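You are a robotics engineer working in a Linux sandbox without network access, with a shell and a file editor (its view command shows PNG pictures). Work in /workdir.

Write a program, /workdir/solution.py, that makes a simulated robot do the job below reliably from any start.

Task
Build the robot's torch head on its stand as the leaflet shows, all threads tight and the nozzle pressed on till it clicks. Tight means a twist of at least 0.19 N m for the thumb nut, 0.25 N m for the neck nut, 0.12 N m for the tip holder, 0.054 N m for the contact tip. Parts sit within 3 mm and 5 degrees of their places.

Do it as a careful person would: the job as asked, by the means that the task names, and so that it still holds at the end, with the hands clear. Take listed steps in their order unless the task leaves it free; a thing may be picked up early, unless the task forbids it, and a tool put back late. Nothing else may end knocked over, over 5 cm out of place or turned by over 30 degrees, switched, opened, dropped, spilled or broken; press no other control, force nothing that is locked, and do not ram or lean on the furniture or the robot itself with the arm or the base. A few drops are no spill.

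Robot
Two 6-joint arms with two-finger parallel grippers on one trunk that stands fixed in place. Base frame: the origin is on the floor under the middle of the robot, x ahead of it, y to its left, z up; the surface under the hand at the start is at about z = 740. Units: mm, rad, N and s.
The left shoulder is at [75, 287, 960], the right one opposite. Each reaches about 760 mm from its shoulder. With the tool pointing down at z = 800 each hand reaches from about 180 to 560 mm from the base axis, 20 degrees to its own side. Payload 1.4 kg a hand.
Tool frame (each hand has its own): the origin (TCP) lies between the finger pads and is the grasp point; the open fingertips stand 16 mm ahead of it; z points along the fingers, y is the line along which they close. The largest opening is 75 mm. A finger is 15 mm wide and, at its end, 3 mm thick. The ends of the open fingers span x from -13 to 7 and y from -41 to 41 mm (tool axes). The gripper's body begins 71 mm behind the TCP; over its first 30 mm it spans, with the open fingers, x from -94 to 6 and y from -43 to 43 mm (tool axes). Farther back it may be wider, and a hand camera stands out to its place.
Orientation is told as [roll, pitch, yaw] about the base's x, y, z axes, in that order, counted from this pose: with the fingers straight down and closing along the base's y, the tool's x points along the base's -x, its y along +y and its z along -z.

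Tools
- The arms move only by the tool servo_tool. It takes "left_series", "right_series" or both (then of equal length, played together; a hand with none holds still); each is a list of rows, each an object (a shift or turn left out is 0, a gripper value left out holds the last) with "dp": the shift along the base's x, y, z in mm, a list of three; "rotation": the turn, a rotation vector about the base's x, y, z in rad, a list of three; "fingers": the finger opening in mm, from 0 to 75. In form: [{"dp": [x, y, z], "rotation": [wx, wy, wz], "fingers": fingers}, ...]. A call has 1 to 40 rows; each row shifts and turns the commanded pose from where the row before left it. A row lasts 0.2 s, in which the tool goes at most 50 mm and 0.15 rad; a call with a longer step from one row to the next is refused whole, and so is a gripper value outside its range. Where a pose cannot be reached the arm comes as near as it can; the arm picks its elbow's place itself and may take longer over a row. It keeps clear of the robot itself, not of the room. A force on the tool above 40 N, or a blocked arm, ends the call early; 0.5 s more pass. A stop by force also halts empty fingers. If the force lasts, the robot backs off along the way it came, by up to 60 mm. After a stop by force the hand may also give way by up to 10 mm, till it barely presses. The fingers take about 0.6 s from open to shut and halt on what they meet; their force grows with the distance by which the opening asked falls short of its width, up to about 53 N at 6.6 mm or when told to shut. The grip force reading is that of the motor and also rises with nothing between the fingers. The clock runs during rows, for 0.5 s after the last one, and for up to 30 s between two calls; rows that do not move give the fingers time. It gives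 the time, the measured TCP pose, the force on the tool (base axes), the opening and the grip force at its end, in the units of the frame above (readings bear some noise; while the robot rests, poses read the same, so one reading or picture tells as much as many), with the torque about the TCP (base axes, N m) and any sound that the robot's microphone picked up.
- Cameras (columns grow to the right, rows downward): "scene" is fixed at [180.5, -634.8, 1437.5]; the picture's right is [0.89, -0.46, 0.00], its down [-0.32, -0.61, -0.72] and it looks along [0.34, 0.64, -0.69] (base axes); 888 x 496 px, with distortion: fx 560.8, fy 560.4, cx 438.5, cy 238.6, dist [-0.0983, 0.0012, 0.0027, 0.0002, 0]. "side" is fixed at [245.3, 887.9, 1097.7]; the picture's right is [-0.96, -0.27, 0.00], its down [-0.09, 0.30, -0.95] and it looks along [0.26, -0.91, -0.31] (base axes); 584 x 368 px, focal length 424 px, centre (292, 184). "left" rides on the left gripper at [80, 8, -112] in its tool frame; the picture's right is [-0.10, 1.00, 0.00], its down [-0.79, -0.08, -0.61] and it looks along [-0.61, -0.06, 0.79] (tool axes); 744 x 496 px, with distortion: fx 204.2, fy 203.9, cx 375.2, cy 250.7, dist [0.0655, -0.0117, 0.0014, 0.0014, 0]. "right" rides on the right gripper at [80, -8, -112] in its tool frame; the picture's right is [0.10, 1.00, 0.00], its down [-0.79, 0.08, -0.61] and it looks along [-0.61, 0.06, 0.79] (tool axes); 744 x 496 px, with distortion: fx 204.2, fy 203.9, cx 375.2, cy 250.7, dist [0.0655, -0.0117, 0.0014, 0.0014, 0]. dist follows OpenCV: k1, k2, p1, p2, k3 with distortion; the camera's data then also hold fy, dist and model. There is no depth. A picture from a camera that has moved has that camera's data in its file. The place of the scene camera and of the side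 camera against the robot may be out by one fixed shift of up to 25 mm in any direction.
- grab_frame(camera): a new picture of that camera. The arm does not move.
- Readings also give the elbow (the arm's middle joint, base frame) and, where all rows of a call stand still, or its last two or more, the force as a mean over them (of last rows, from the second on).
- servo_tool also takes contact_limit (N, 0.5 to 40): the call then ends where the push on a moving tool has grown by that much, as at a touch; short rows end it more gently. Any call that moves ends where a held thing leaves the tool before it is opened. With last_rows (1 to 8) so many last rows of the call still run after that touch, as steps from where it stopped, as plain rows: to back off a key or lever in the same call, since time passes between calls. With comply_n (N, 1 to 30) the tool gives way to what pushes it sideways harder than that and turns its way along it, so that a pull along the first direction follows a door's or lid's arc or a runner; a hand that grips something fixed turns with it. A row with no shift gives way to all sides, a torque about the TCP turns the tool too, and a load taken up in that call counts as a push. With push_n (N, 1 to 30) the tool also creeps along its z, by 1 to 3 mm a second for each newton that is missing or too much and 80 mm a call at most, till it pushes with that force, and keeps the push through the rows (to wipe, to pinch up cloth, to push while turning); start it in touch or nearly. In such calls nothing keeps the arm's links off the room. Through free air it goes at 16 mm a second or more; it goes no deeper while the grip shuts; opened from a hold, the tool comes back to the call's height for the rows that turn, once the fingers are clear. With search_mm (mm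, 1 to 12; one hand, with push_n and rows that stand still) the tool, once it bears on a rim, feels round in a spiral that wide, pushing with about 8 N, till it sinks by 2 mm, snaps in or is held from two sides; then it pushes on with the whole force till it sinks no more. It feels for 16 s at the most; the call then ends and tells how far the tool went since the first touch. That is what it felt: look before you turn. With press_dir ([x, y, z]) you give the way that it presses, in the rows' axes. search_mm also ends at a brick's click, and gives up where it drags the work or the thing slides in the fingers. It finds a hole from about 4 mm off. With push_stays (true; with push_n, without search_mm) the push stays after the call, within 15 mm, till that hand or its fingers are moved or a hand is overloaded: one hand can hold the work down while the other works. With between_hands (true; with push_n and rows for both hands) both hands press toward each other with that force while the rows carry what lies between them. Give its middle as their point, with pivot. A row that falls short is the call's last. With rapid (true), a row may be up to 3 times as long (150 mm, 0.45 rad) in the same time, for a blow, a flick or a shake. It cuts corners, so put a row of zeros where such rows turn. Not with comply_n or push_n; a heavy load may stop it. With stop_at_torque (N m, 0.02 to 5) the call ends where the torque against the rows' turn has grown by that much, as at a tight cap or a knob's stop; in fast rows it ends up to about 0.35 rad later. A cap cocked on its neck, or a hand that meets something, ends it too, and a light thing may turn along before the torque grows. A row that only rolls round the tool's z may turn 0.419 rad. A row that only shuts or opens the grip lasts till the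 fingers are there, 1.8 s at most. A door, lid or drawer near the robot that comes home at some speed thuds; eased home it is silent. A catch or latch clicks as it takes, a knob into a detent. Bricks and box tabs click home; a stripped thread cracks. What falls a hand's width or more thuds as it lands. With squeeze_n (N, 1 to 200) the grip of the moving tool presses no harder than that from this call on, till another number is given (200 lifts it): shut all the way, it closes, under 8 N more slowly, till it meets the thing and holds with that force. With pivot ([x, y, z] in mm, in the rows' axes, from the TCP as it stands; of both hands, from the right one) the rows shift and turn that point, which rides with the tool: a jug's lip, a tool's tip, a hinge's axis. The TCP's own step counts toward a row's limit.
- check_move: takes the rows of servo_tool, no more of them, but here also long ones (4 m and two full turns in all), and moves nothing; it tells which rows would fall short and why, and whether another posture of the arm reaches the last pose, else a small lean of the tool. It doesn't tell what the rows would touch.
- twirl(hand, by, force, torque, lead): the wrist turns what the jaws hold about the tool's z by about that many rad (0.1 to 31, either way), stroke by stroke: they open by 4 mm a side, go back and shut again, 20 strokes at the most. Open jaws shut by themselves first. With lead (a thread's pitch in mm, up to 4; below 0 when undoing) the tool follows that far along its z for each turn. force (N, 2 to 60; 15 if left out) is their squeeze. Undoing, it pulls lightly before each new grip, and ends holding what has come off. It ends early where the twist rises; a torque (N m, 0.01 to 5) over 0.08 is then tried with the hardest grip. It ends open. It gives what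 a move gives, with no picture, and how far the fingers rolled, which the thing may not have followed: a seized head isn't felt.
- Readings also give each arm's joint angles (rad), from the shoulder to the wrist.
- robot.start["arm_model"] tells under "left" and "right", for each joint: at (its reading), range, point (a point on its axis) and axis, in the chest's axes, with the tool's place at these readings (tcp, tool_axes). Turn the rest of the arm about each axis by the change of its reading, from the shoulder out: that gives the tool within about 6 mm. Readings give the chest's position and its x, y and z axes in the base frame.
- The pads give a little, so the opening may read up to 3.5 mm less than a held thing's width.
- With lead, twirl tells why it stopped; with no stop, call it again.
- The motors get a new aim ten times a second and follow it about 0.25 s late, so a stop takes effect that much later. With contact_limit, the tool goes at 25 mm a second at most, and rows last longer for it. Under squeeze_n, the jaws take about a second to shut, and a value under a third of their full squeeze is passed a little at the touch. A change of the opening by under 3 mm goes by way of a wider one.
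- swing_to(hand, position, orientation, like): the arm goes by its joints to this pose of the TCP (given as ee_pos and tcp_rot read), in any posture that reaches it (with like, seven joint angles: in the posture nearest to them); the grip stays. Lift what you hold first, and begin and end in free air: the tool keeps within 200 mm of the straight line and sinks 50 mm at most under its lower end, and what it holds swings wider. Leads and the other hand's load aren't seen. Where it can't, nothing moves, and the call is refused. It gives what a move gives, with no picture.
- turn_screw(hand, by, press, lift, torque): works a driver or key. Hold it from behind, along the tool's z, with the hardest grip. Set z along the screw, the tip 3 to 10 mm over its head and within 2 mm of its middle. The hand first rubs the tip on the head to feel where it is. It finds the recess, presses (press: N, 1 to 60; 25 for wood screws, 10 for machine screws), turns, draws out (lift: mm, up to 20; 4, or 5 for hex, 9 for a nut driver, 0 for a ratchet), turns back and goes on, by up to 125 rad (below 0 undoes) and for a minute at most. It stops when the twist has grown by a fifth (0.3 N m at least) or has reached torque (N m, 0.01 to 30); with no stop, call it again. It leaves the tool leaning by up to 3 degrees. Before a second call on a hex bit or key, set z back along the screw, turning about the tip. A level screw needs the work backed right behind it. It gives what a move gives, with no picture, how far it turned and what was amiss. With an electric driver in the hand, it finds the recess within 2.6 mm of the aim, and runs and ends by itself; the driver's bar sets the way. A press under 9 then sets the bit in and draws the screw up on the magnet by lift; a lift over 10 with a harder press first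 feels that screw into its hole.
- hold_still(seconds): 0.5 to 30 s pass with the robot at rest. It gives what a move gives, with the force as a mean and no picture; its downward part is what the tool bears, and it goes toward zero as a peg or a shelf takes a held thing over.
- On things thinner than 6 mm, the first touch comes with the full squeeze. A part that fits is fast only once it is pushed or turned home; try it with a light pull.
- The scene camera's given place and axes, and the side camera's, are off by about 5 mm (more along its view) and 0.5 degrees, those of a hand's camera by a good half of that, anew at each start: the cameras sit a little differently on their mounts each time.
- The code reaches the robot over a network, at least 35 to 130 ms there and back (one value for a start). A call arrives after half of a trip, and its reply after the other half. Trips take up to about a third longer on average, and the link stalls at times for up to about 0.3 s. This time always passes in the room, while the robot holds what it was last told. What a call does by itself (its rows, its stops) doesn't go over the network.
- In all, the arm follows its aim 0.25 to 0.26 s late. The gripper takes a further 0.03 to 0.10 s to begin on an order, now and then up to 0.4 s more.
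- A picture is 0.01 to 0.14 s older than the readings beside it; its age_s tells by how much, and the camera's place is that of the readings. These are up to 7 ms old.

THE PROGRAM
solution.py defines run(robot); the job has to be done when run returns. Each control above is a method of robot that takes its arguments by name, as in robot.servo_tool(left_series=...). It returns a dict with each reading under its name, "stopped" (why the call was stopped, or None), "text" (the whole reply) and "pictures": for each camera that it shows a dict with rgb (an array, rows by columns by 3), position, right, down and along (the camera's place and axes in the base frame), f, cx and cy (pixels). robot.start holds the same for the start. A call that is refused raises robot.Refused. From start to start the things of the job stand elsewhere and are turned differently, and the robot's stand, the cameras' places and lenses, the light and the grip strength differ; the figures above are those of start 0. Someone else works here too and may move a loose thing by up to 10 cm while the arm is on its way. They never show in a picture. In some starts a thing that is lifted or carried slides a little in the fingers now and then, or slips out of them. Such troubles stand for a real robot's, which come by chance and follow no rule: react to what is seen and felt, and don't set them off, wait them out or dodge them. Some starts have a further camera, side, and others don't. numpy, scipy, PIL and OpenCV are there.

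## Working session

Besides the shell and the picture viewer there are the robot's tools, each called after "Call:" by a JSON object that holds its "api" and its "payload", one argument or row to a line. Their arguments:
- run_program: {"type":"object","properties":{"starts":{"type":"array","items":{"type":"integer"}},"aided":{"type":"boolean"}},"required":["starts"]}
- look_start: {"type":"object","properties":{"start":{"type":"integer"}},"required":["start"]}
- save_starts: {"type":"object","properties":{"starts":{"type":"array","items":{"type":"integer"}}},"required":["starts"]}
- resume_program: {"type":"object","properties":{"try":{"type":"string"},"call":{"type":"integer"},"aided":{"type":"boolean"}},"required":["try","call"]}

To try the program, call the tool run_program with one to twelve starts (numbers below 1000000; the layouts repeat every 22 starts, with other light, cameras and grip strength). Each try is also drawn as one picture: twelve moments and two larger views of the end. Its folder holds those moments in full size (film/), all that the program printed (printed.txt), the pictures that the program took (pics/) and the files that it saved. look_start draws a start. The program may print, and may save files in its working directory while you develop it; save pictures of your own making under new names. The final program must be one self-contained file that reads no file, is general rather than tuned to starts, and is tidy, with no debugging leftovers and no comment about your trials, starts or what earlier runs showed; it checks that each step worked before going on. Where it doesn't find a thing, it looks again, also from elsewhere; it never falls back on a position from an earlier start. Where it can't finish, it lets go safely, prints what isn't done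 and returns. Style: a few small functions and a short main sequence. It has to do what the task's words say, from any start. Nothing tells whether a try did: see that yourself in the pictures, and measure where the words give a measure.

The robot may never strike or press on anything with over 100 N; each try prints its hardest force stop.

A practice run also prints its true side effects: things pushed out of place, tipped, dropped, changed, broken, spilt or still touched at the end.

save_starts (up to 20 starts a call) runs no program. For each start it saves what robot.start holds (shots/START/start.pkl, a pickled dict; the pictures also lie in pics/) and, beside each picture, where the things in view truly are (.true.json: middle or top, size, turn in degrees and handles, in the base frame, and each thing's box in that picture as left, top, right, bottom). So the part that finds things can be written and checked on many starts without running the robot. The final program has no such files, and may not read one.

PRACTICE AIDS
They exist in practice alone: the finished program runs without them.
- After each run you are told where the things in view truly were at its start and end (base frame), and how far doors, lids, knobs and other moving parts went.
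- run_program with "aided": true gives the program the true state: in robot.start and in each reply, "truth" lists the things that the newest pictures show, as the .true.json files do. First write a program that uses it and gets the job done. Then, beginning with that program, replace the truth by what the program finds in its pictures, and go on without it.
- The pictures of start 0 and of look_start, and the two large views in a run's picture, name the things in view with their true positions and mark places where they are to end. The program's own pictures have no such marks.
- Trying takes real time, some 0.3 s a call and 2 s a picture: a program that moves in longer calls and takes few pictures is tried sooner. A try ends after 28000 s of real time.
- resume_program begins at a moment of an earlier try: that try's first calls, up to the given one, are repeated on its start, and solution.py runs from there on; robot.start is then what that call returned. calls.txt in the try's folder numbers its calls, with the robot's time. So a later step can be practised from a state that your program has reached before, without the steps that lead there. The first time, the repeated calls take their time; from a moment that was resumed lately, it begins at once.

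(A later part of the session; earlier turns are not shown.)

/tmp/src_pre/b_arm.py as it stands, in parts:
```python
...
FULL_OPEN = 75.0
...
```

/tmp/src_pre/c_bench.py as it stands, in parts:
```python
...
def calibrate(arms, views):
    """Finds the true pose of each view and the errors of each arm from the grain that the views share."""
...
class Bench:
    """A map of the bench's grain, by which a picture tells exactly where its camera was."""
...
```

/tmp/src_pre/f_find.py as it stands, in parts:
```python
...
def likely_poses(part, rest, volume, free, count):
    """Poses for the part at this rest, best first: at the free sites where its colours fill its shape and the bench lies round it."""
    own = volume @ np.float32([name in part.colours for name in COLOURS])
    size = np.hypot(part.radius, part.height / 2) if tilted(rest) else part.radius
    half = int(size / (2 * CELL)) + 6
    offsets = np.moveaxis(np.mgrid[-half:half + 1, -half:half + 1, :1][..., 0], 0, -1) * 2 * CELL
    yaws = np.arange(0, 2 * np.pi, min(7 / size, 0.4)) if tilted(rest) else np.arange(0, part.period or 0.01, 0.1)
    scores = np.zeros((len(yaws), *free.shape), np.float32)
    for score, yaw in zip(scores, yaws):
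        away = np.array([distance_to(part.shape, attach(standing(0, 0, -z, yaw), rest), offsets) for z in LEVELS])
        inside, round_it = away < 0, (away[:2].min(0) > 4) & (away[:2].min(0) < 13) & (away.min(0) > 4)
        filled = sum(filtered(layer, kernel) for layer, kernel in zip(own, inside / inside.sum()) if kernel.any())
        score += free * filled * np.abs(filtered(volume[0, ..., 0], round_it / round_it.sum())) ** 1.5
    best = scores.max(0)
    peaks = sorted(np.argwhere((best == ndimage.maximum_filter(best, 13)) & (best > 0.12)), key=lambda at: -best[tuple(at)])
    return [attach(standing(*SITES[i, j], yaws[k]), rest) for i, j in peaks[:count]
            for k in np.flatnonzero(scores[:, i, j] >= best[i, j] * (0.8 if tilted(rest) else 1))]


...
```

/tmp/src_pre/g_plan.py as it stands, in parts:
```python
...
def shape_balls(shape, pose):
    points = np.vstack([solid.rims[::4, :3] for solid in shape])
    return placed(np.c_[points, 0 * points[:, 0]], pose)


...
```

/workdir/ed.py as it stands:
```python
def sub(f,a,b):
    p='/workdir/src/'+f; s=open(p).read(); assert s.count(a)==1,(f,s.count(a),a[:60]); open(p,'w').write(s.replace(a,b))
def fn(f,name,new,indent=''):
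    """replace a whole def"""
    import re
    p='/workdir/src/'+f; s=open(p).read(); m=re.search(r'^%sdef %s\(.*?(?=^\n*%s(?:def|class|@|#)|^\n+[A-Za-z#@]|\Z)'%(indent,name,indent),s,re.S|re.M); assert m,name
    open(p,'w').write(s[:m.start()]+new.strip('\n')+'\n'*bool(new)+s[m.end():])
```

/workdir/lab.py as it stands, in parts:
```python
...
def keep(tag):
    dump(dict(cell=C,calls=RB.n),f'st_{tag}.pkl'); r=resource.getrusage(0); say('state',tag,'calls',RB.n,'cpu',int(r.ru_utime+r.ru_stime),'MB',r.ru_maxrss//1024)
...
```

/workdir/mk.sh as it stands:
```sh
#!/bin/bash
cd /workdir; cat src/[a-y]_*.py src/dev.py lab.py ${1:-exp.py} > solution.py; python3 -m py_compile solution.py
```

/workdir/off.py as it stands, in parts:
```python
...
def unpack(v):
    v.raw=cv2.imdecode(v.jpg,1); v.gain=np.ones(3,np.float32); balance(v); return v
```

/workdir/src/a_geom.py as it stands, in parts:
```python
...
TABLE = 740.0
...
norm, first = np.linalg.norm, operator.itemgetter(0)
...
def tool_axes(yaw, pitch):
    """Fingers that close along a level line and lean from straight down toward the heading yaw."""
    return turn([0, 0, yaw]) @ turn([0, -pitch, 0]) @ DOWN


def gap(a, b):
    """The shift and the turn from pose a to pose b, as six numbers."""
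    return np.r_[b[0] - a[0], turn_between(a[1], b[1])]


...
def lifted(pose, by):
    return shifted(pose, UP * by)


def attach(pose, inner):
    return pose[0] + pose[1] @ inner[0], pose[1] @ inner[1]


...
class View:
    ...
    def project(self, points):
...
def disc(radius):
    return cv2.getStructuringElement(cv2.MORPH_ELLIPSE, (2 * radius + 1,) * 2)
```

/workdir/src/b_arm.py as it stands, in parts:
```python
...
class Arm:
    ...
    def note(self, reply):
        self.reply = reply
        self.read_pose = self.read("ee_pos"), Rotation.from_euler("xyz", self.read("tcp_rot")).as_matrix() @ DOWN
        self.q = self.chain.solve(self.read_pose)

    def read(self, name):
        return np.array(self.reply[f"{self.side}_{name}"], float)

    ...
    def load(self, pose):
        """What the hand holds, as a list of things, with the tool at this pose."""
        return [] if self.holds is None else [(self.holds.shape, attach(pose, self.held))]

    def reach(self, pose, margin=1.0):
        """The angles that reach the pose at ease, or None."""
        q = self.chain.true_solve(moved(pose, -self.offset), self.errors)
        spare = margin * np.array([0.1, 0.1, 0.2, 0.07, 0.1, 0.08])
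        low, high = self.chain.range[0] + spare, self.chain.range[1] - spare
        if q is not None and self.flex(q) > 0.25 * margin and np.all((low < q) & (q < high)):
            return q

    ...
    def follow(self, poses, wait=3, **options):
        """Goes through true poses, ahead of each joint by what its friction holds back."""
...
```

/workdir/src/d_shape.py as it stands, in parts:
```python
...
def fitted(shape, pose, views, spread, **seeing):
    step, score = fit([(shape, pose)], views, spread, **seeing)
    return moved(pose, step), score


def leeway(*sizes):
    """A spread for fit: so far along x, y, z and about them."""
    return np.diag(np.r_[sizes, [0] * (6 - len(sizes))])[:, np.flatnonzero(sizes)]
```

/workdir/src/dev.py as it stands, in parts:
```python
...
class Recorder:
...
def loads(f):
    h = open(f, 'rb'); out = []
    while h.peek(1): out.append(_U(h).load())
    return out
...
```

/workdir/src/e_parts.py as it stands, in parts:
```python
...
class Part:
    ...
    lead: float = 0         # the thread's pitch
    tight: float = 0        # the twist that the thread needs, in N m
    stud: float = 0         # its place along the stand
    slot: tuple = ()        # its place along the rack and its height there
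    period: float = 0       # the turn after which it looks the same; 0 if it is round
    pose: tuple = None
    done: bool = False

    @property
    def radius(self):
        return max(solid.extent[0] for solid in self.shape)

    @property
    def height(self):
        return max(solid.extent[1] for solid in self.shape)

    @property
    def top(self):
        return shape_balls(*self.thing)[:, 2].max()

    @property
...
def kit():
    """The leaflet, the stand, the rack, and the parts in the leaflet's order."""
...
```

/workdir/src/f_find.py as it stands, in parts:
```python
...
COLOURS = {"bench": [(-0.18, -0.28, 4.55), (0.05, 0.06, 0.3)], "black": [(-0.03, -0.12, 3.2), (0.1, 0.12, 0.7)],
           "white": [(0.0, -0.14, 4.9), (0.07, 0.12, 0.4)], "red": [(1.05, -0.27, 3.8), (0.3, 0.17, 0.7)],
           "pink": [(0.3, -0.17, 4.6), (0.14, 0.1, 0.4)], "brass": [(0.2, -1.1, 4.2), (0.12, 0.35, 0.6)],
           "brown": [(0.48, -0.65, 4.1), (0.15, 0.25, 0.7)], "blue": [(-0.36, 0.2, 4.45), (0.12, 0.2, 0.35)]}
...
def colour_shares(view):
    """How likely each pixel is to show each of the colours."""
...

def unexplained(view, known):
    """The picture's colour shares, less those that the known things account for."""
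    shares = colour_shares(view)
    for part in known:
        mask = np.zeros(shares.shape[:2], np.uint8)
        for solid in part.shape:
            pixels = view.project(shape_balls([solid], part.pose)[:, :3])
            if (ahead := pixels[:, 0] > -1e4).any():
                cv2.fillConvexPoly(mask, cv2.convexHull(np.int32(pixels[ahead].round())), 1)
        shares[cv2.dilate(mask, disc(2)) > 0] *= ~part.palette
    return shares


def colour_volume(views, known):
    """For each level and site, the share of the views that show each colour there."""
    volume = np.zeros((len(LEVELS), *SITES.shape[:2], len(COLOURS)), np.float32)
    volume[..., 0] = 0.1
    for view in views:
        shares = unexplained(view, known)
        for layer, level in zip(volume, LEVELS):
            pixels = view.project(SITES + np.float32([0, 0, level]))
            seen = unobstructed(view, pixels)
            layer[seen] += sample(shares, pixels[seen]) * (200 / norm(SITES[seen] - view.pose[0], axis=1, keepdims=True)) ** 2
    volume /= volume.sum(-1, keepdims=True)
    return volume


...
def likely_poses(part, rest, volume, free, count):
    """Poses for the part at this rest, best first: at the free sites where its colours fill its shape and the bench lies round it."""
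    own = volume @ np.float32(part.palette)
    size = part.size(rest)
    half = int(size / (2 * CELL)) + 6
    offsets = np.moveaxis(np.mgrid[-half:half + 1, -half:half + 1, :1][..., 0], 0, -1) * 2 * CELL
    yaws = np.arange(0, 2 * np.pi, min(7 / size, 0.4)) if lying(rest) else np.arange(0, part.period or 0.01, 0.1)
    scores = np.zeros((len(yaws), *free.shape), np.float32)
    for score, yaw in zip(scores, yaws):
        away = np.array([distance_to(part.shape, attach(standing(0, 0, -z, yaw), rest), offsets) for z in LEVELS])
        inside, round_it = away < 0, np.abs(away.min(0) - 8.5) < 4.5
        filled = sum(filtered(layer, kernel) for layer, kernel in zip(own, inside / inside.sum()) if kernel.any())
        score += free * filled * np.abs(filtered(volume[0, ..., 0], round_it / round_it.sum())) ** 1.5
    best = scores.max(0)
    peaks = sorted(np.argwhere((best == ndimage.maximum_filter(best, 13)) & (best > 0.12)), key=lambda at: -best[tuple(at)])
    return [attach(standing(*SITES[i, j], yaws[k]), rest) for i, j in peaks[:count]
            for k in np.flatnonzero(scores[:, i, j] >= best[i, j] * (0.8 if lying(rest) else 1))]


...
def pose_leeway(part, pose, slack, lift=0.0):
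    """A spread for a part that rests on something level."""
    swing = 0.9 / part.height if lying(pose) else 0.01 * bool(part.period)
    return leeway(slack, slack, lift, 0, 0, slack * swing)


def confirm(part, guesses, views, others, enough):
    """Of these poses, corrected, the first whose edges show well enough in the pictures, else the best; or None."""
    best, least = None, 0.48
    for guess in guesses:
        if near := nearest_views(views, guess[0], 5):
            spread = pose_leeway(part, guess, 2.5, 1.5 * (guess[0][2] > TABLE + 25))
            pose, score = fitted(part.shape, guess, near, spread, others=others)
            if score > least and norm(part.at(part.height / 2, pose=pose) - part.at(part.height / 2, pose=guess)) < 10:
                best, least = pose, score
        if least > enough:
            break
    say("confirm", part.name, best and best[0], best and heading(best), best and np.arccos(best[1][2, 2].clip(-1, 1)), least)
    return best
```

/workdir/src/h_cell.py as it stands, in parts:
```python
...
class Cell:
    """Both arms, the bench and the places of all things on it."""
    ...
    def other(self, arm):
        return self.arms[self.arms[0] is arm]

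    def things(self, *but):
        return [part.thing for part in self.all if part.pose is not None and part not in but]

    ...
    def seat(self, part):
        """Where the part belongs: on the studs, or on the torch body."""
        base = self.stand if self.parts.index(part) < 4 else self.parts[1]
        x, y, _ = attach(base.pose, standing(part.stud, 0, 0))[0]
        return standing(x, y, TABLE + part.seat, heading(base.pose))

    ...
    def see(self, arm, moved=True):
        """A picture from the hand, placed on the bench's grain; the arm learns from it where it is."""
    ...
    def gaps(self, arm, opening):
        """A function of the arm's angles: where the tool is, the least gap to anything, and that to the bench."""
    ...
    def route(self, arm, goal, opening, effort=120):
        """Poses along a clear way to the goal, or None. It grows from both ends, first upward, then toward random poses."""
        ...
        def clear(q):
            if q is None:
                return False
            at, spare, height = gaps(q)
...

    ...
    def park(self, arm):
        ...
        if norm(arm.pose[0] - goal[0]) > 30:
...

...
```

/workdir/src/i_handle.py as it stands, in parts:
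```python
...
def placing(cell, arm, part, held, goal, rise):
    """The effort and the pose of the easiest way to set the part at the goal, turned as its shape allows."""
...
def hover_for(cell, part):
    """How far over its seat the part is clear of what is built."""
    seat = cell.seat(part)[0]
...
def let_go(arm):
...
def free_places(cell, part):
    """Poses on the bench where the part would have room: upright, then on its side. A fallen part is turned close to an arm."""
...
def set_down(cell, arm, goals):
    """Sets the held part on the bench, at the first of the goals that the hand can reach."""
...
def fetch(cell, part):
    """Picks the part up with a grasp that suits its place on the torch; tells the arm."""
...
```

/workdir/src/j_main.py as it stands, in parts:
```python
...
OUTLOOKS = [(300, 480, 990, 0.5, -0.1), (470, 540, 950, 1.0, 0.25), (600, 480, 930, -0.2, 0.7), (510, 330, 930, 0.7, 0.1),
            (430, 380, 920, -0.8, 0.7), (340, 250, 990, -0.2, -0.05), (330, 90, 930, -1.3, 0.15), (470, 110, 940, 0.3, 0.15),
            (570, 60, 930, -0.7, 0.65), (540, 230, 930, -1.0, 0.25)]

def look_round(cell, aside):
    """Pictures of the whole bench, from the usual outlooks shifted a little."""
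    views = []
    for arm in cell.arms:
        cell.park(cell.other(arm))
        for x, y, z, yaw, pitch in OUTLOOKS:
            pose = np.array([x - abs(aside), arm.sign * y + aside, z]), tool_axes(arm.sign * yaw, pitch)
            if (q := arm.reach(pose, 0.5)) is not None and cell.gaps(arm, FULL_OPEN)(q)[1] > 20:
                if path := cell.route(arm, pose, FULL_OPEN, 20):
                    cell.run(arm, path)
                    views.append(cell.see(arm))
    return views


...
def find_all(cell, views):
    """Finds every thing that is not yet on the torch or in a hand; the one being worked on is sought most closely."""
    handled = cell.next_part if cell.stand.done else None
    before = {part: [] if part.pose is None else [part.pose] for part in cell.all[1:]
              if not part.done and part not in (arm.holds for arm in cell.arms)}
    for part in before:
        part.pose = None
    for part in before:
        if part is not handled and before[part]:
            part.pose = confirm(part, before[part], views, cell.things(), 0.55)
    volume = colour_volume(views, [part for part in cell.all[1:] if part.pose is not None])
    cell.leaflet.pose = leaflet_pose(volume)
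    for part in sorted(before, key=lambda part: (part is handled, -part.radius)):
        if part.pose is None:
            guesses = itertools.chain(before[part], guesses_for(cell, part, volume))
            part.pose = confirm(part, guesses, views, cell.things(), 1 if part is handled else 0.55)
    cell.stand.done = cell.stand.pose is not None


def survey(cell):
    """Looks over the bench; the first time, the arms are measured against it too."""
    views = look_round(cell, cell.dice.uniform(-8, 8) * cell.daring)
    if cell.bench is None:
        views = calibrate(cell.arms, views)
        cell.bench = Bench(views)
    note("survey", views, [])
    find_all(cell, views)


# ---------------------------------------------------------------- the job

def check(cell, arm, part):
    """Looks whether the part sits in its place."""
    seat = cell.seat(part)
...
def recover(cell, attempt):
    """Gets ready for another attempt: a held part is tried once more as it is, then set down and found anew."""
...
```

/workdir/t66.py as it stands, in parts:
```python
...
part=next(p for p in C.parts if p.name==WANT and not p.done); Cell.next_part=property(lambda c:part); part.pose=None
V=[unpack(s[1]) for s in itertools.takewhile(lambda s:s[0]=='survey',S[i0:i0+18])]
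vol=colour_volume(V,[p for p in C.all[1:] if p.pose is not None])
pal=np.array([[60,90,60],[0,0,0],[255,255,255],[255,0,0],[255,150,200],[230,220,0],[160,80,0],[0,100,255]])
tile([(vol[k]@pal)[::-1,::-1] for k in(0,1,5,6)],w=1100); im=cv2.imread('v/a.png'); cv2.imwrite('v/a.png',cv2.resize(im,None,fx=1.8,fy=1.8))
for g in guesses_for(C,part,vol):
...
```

View /workdir/v/a.png

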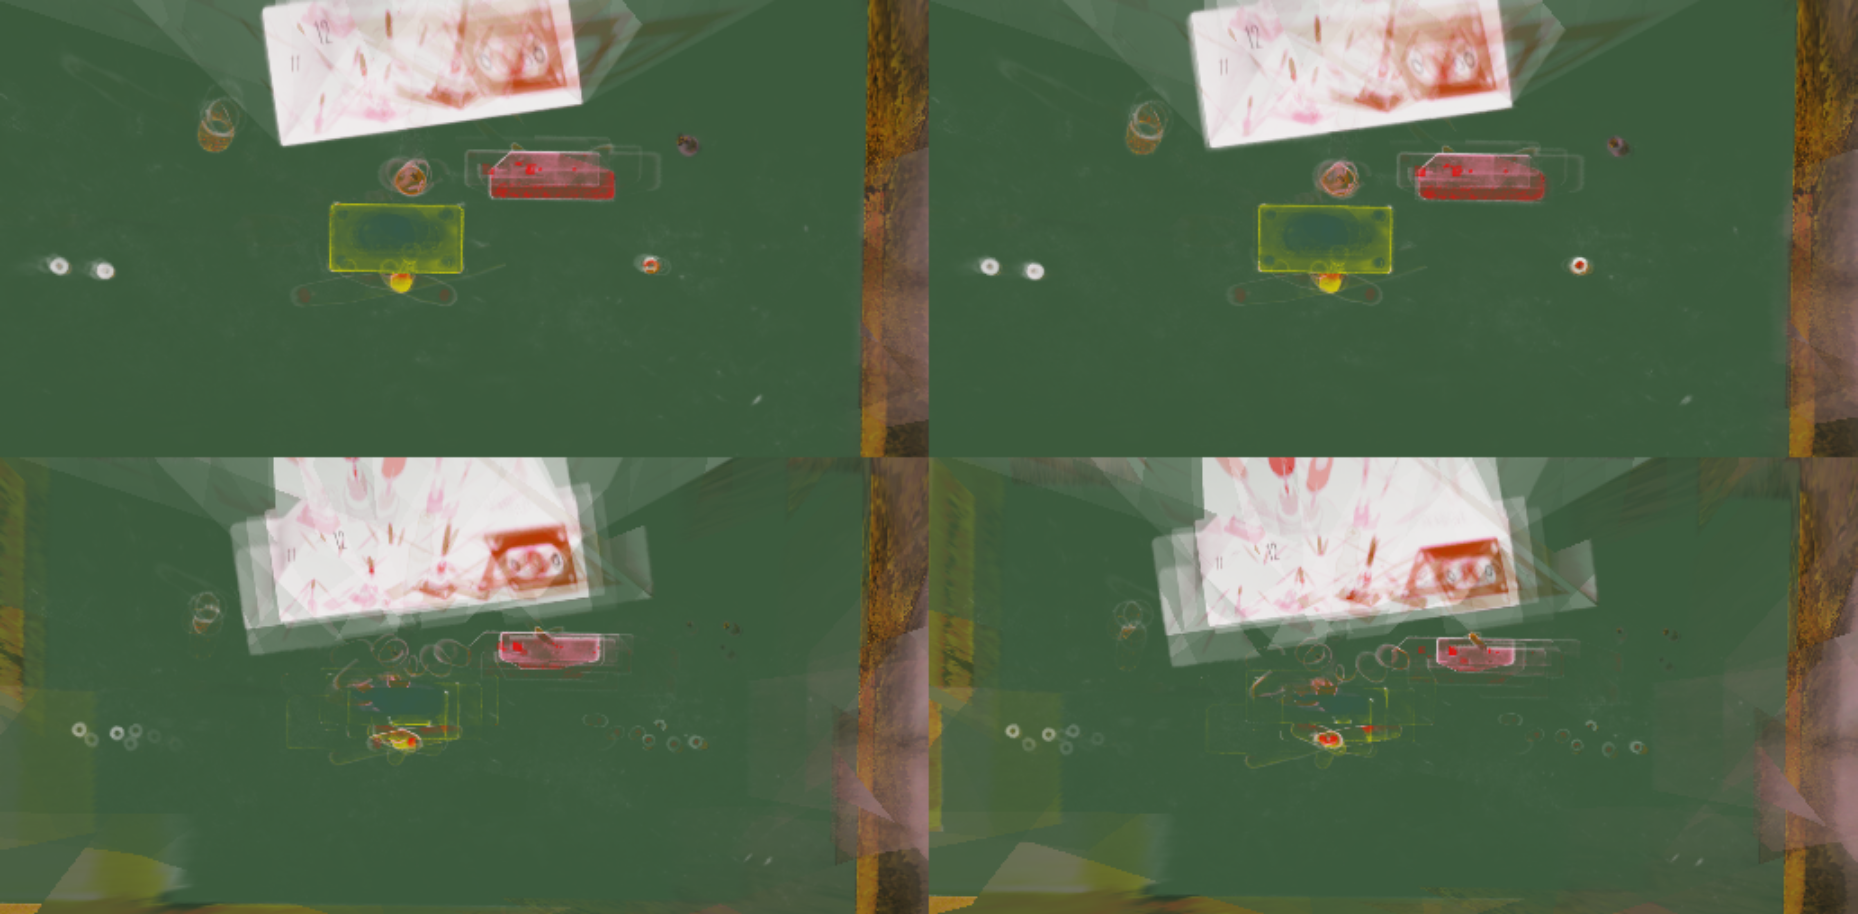

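```bash
cd /workdir; python3 - <<'E'
exec(open('ed.py').read())
fn('f_find.py','unexplained','''
def uncovered(view, known):
    """A mask of the pixels that do not show one of the known things."""
    mask = np.ones(view.raw.shape[:2], np.uint8)
    for shape, pose in known:
        for solid in shape:
            pixels = view.project(shape_balls([solid], pose)[:, :3])
            if (ahead := pixels[:, 0] > -1e4).any():
                cv2.fillConvexPoly(mask, cv2.convexHull(np.int32(pixels[ahead].round())), 0)
    return cv2.erode(mask, disc(2))
''')
sub('f_find.py','shares = unexplained(view, known)','shares = colour_shares(view) * uncovered(view, known)[..., None]')
sub('f_find.py','the share of the views that show each colour there."""','the share of the views that show each colour there, known things left out."""')
sub('f_find.py','own = volume @ np.float32(part.palette)','own = volume @ np.float32([name in part.colours for name in COLOURS])')
sub('e_parts.py','''
    @property
    def palette(self):
        return np.array([name in self.colours for name in COLOURS])
''','')
sub('j_main.py','colour_volume(views, [part for part in cell.all[1:] if part.pose is not None])','colour_volume(views, cell.things(cell.leaflet))')
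sub('f_find.py','''            spread = pose_leeway(part, guess, 2.5, 1.5 * (guess[0][2] > TABLE + 25))
''','''            height = guess[0][2] - TABLE
            spread = pose_leeway(part, guess, 1 if height > 60 else 2.5, 1.5 * (height > 25))
''')
sub('f_find.py','pose=guess)) < 10:','pose=guess)) < 8:')
E
sed -i 's/colour_volume(V,\[p for p in C.all\[1:\] if p.pose is not None\])/colour_volume(V,C.things(C.leaflet))/; s/for k in(0,1,5,6)/for k in(0,5)/' t66.py; python3 t66.py 053_start1,10,contact_tip,461 | cut -c1-2500
```

```text
[ 567. -128.  775.] 0.0 [ 568. -131.  777.] 0.28 | [569. -18. 775.] 0.0 [568. -12. 774.] 0.33 | [575. -62. 782.] 0.0 [574. -62. 781.] 0.67 | [492. 144. 918.] 0.0 [492. 145. 918.] 0.38 | [492. 144. 922.] 0.0 [491. 147. 923.] 0.37 | [492. 144. 926.] 0.0 [490. 145. 923.] 0.36 | 
```

View /workdir/v/a.png

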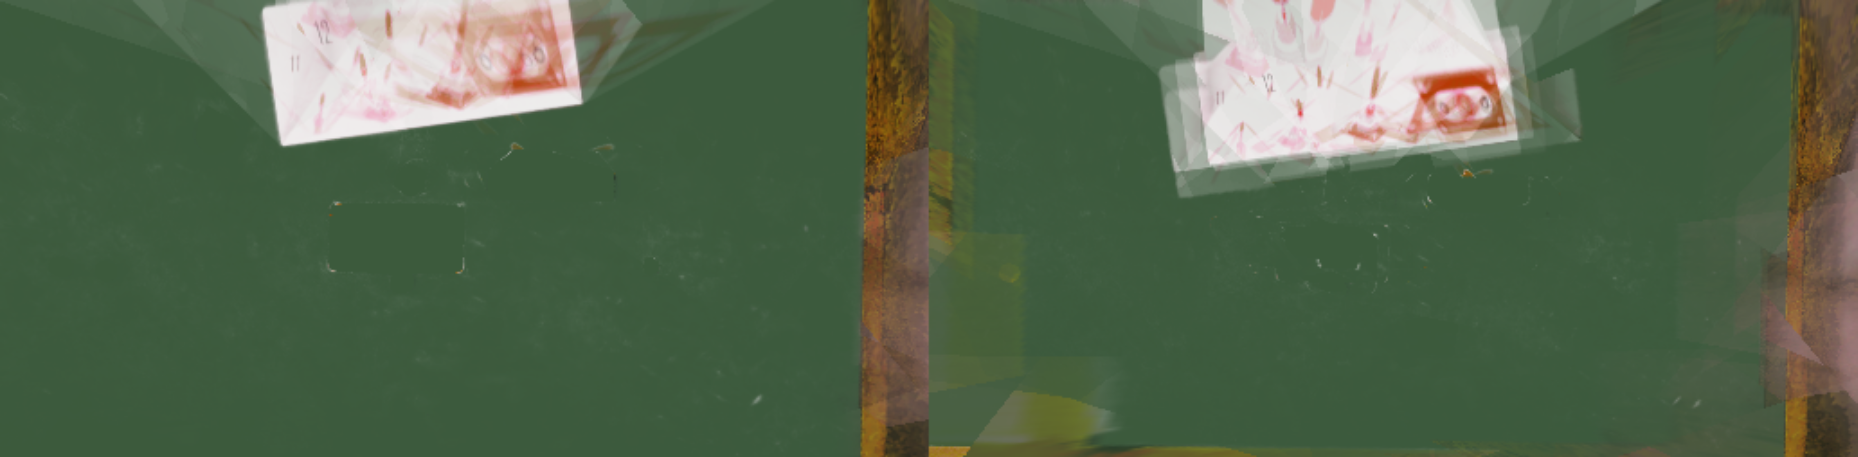

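```bash
cd /workdir; python3 - <<'E'
exec(open('ed.py').read())
fn('j_main.py','look_round','''
def look_round(cell, elsewhere):
    """Pictures of the whole bench, from the usual outlooks or from others round them."""
    views = []
    for arm in cell.arms:
        cell.park(cell.other(arm))
        for outlook in OUTLOOKS:
            for x, y, z, yaw, pitch in cell.dice.normal(outlook, [50, 50, 15, 0.5, 0.15], (12, 5)) if elsewhere else [outlook]:
                pose = np.array([x, arm.sign * y, z]), tool_axes(arm.sign * yaw, pitch)
                q = arm.reach(pose, 0.5)
                if q is not None and cell.gaps(arm, FULL_OPEN)(q)[1] > 20 and (path := cell.route(arm, pose, FULL_OPEN, 20)):
                    cell.run(arm, path)
                    views.append(cell.see(arm))
                    break
    return views
''')
fn('j_main.py','survey','''
def survey(cell):
    """Looks over the bench, and again from elsewhere if a thing is missing; the first time, the arms are measured too."""
    views = look_round(cell, False)
    if cell.bench is None:
        views = calibrate(cell.arms, views)
        cell.bench = Bench(views)
    note("survey", views, [])
    find_all(cell, views)
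    if any(part.pose is None for part in cell.all):
        views += look_round(cell, True)
        note("survey2", views, [])
        find_all(cell, views)
''')
sub('j_main.py','''    before = {part: [] if part.pose is None else [part.pose] for part in cell.all[1:]
              if not part.done and part not in (arm.holds for arm in cell.arms)}
''','''    before = {part: [] if part.pose is None else [part.pose] for part in cell.all[1:] if not part.done}
''')
sub('j_main.py','Finds every thing that is not yet on the torch or in a hand;','Finds every thing that is not yet on the torch;')
E
grep -n "survey(" src/*.py; cat > t67.py <<'E'
"""first-survey regression: t67.py runs"""
exec(open('off.py').read())
SC=[]
def say(*a): SC.append((a[-1],a[1]))
for run in sys.argv[1:]:
  S=loads(f'runs/{run}/shots.pkl'); C=load(sorted(glob.glob(f'runs/{run}/st_[01].pkl'))[0])['cell']
  V=[unpack(s[1]) for s in itertools.takewhile(lambda s:s[0]=='survey',S)]; del S; old=C.all
  C.leaflet,C.stand,C.rack,*C.parts=C.all=kit(); SC.clear(); t=time.time(); find_all(C,V)
  d=[(min(norm(p.pose[0]-o.pose[0]) for o in old if o.name==p.name) if p.pose else 999,p.name) for p in C.all if p.name!='insulating plate']
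  print(run,len(V),round(time.time()-t),'worst shift',[(round(float(a),1),b) for a,b in sorted(d)[-2:]],'low',[(round(float(a),2),b) for a,b in sorted(SC)[:2]],flush=True)
E
(python3 t67.py 051_start12{0,1,2,3,4,5} 053_start{0,1,2} > o1.txt 2>&1 & python3 t67.py 051_start12{6,7,8,9} 051_start13{0,1} 053_start{3,5,9} > o2.txt 2>&1; wait); cat o1.txt o2.txt | cut -c1-200
```

```text
src/i_handle.py:317:        survey(cell)
src/j_main.py:60:def survey(cell):
src/j_main.py:120:        survey(cell)
051_start120 18 25 worst shift [(0.0, 'tip holder'), (0.0, 'gas nozzle')] low [(0.56, 'thumb nut'), (0.57, 'torch neck')]
051_start121 18 24 worst shift [(0.5, 'thumb nut'), (1.2, 'leaflet')] low [(0.63, 'torch neck'), (0.65, 'thumb nut')]
051_start122 18 27 worst shift [(0.6, 'contact tip'), (1.8, 'leaflet')] low [(0.6, 'thumb nut'), (0.6, 'torch neck')]
051_start123 17 21 worst shift [(0.0, 'thumb nut'), (0.0, 'tip holder')] low [(0.61, 'torch body'), (0.62, 'torch neck')]
051_start124 18 23 worst shift [(0.6, 'contact tip'), (1.2, 'leaflet')] low [(0.63, 'torch neck'), (0.66, 'thumb nut')]
051_start125 18 22 worst shift [(0.0, 'wire liner'), (0.0, 'contact tip')] low [(0.65, 'contact tip'), (0.66, 'thumb nut')]
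053_start0 18 24 worst shift [(0.0, 'tip holder'), (0.0, 'contact tip')] low [(0.65, 'torch neck'), (0.67, 'contact tip')]
053_start1 18 26 worst shift [(0.0, 'torch neck'), (0.4, 'contact tip')] low [(0.6, 'torch neck'), (0.63, 'contact tip')]
053_start2 18 26 worst shift [(0.0, 'contact tip'), (0.0, 'thumb nut')] low [(0.58, 'torch neck'), (0.6, 'thumb nut')]
051_start126 18 25 worst shift [(0.0, 'tip holder'), (0.0, 'contact tip')] low [(0.64, 'contact tip'), (0.65, 'torch neck')]
051_start127 18 24 worst shift [(0.3, 'contact tip'), (0.6, 'rack')] low [(0.61, 'torch neck'), (0.64, 'wire liner')]
051_start128 18 27 worst shift [(0.2, 'wire liner'), (0.3, 'thumb nut')] low [(0.62, 'torch neck'), (0.63, 'thumb nut')]
051_start129 18 22 worst shift [(0.0, 'contact tip'), (0.0, 'thumb nut')] low [(0.65, 'torch neck'), (0.66, 'thumb nut')]
051_start130 18 21 worst shift [(0.4, 'torch neck'), (0.8, 'contact tip')] low [(0.6, 'torch neck'), (0.62, 'contact tip')]
051_start131 18 23 worst shift [(0.0, 'rack'), (0.0, 'tip holder')] low [(0.62, 'torch neck'), (0.62, 'thumb nut')]
053_start3 18 25 worst shift [(0.0, 'rack'), (0.0, 'contact tip')] low [(0.61, 'thumb nut'), (0.62, 'torch neck')]
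053_start5 18 27 worst shift [(0.0, 'torch neck'), (0.0, 'thumb nut')] low [(0.62, 'torch neck'), (0.66, 'torch body')]
053_start9 18 24 worst shift [(0.0, 'gas nozzle'), (0.1, 'contact tip')] low [(0.6, 'torch neck'), (0.62, 'thumb nut')]
```

```bash
cd /workdir; cat > exp_drop2.py <<'E'
def get(part):
    for k in range(4):
        C.daring=1.5*bool(k)
        try:
            if k: recover(C,1)
            return fetch(C,part),k
        except Trouble as e: say('TROUBLE',e)
    return None,k
def run(robot):
    global RB,C,RNG
    RB=Recorder(robot); C=Cell(RB); RNG=np.random.default_rng(int(robot.start['pictures']['left']['rgb'].sum())); res=[]
    try:
        survey(C); keep(0)
        far=lambda p: min(norm(p.pose[0][:2]-a.chain.base[:2]) for a in C.arms)
        nut=max(C.parts[2:4],key=far); todo=[C.parts[i] for i in RNG.permutation([1,2,4,5,6,7,7,8,9,10,11,12])]
        todo=list(dict.fromkeys(([nut] if far(nut)>700 else [])+todo))[:8]
        for n,part in enumerate(todo):
            Cell.next_part=property(lambda c,p=part:p)
            say('PART',part.name); arm,k=get(part)
            if not arm: res.append(part.name[-6:]+' NOFETCH'); continue
            try:
                rise=hover_for(C,part); tool=placing(C,arm,part,arm.held,C.seat(part),rise)[1]
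                path=C.route(arm,lifted(tool,rise),arm.opening); r=min(int(RNG.integers(3,20)),len(path)-6)
                arm.follow(path[:r],wait=0); say('DROPPING',part.name,arm.foot); let_go(arm)
                recover(C,0); keep(f'd{n}'); tilt=part.pose and round(float(np.arccos(part.pose[1][2,2].clip(-1,1))),1)
                arm,k2=get(part); res.append(f'{part.name[-6:]} {k} tilt {tilt} {k2 if arm else "LOST"}')
                if arm:
                    p=attach(arm.pose,arm.held); v=C.see(arm); q,s=fitted(part.shape,p,[v],leeway(2,2,2,.05,.05,.05)); note('inhand',[v],[(part.shape,q)],None,s,gap(p,q))
                    set_down(C,arm,free_places(C,part))
            except Trouble as e: say('TROUBLE',e); res.append(part.name[-6:]+' '+str(e)[:30]); recover(C,1)
            if time.time()-T0>2700: break
    except Exception: print(traceback.format_exc()[-700:]); say(traceback.format_exc())
    print(*res,sep=' | ')
E
./mk.sh exp_drop2.py
```

```text
(no output)
```

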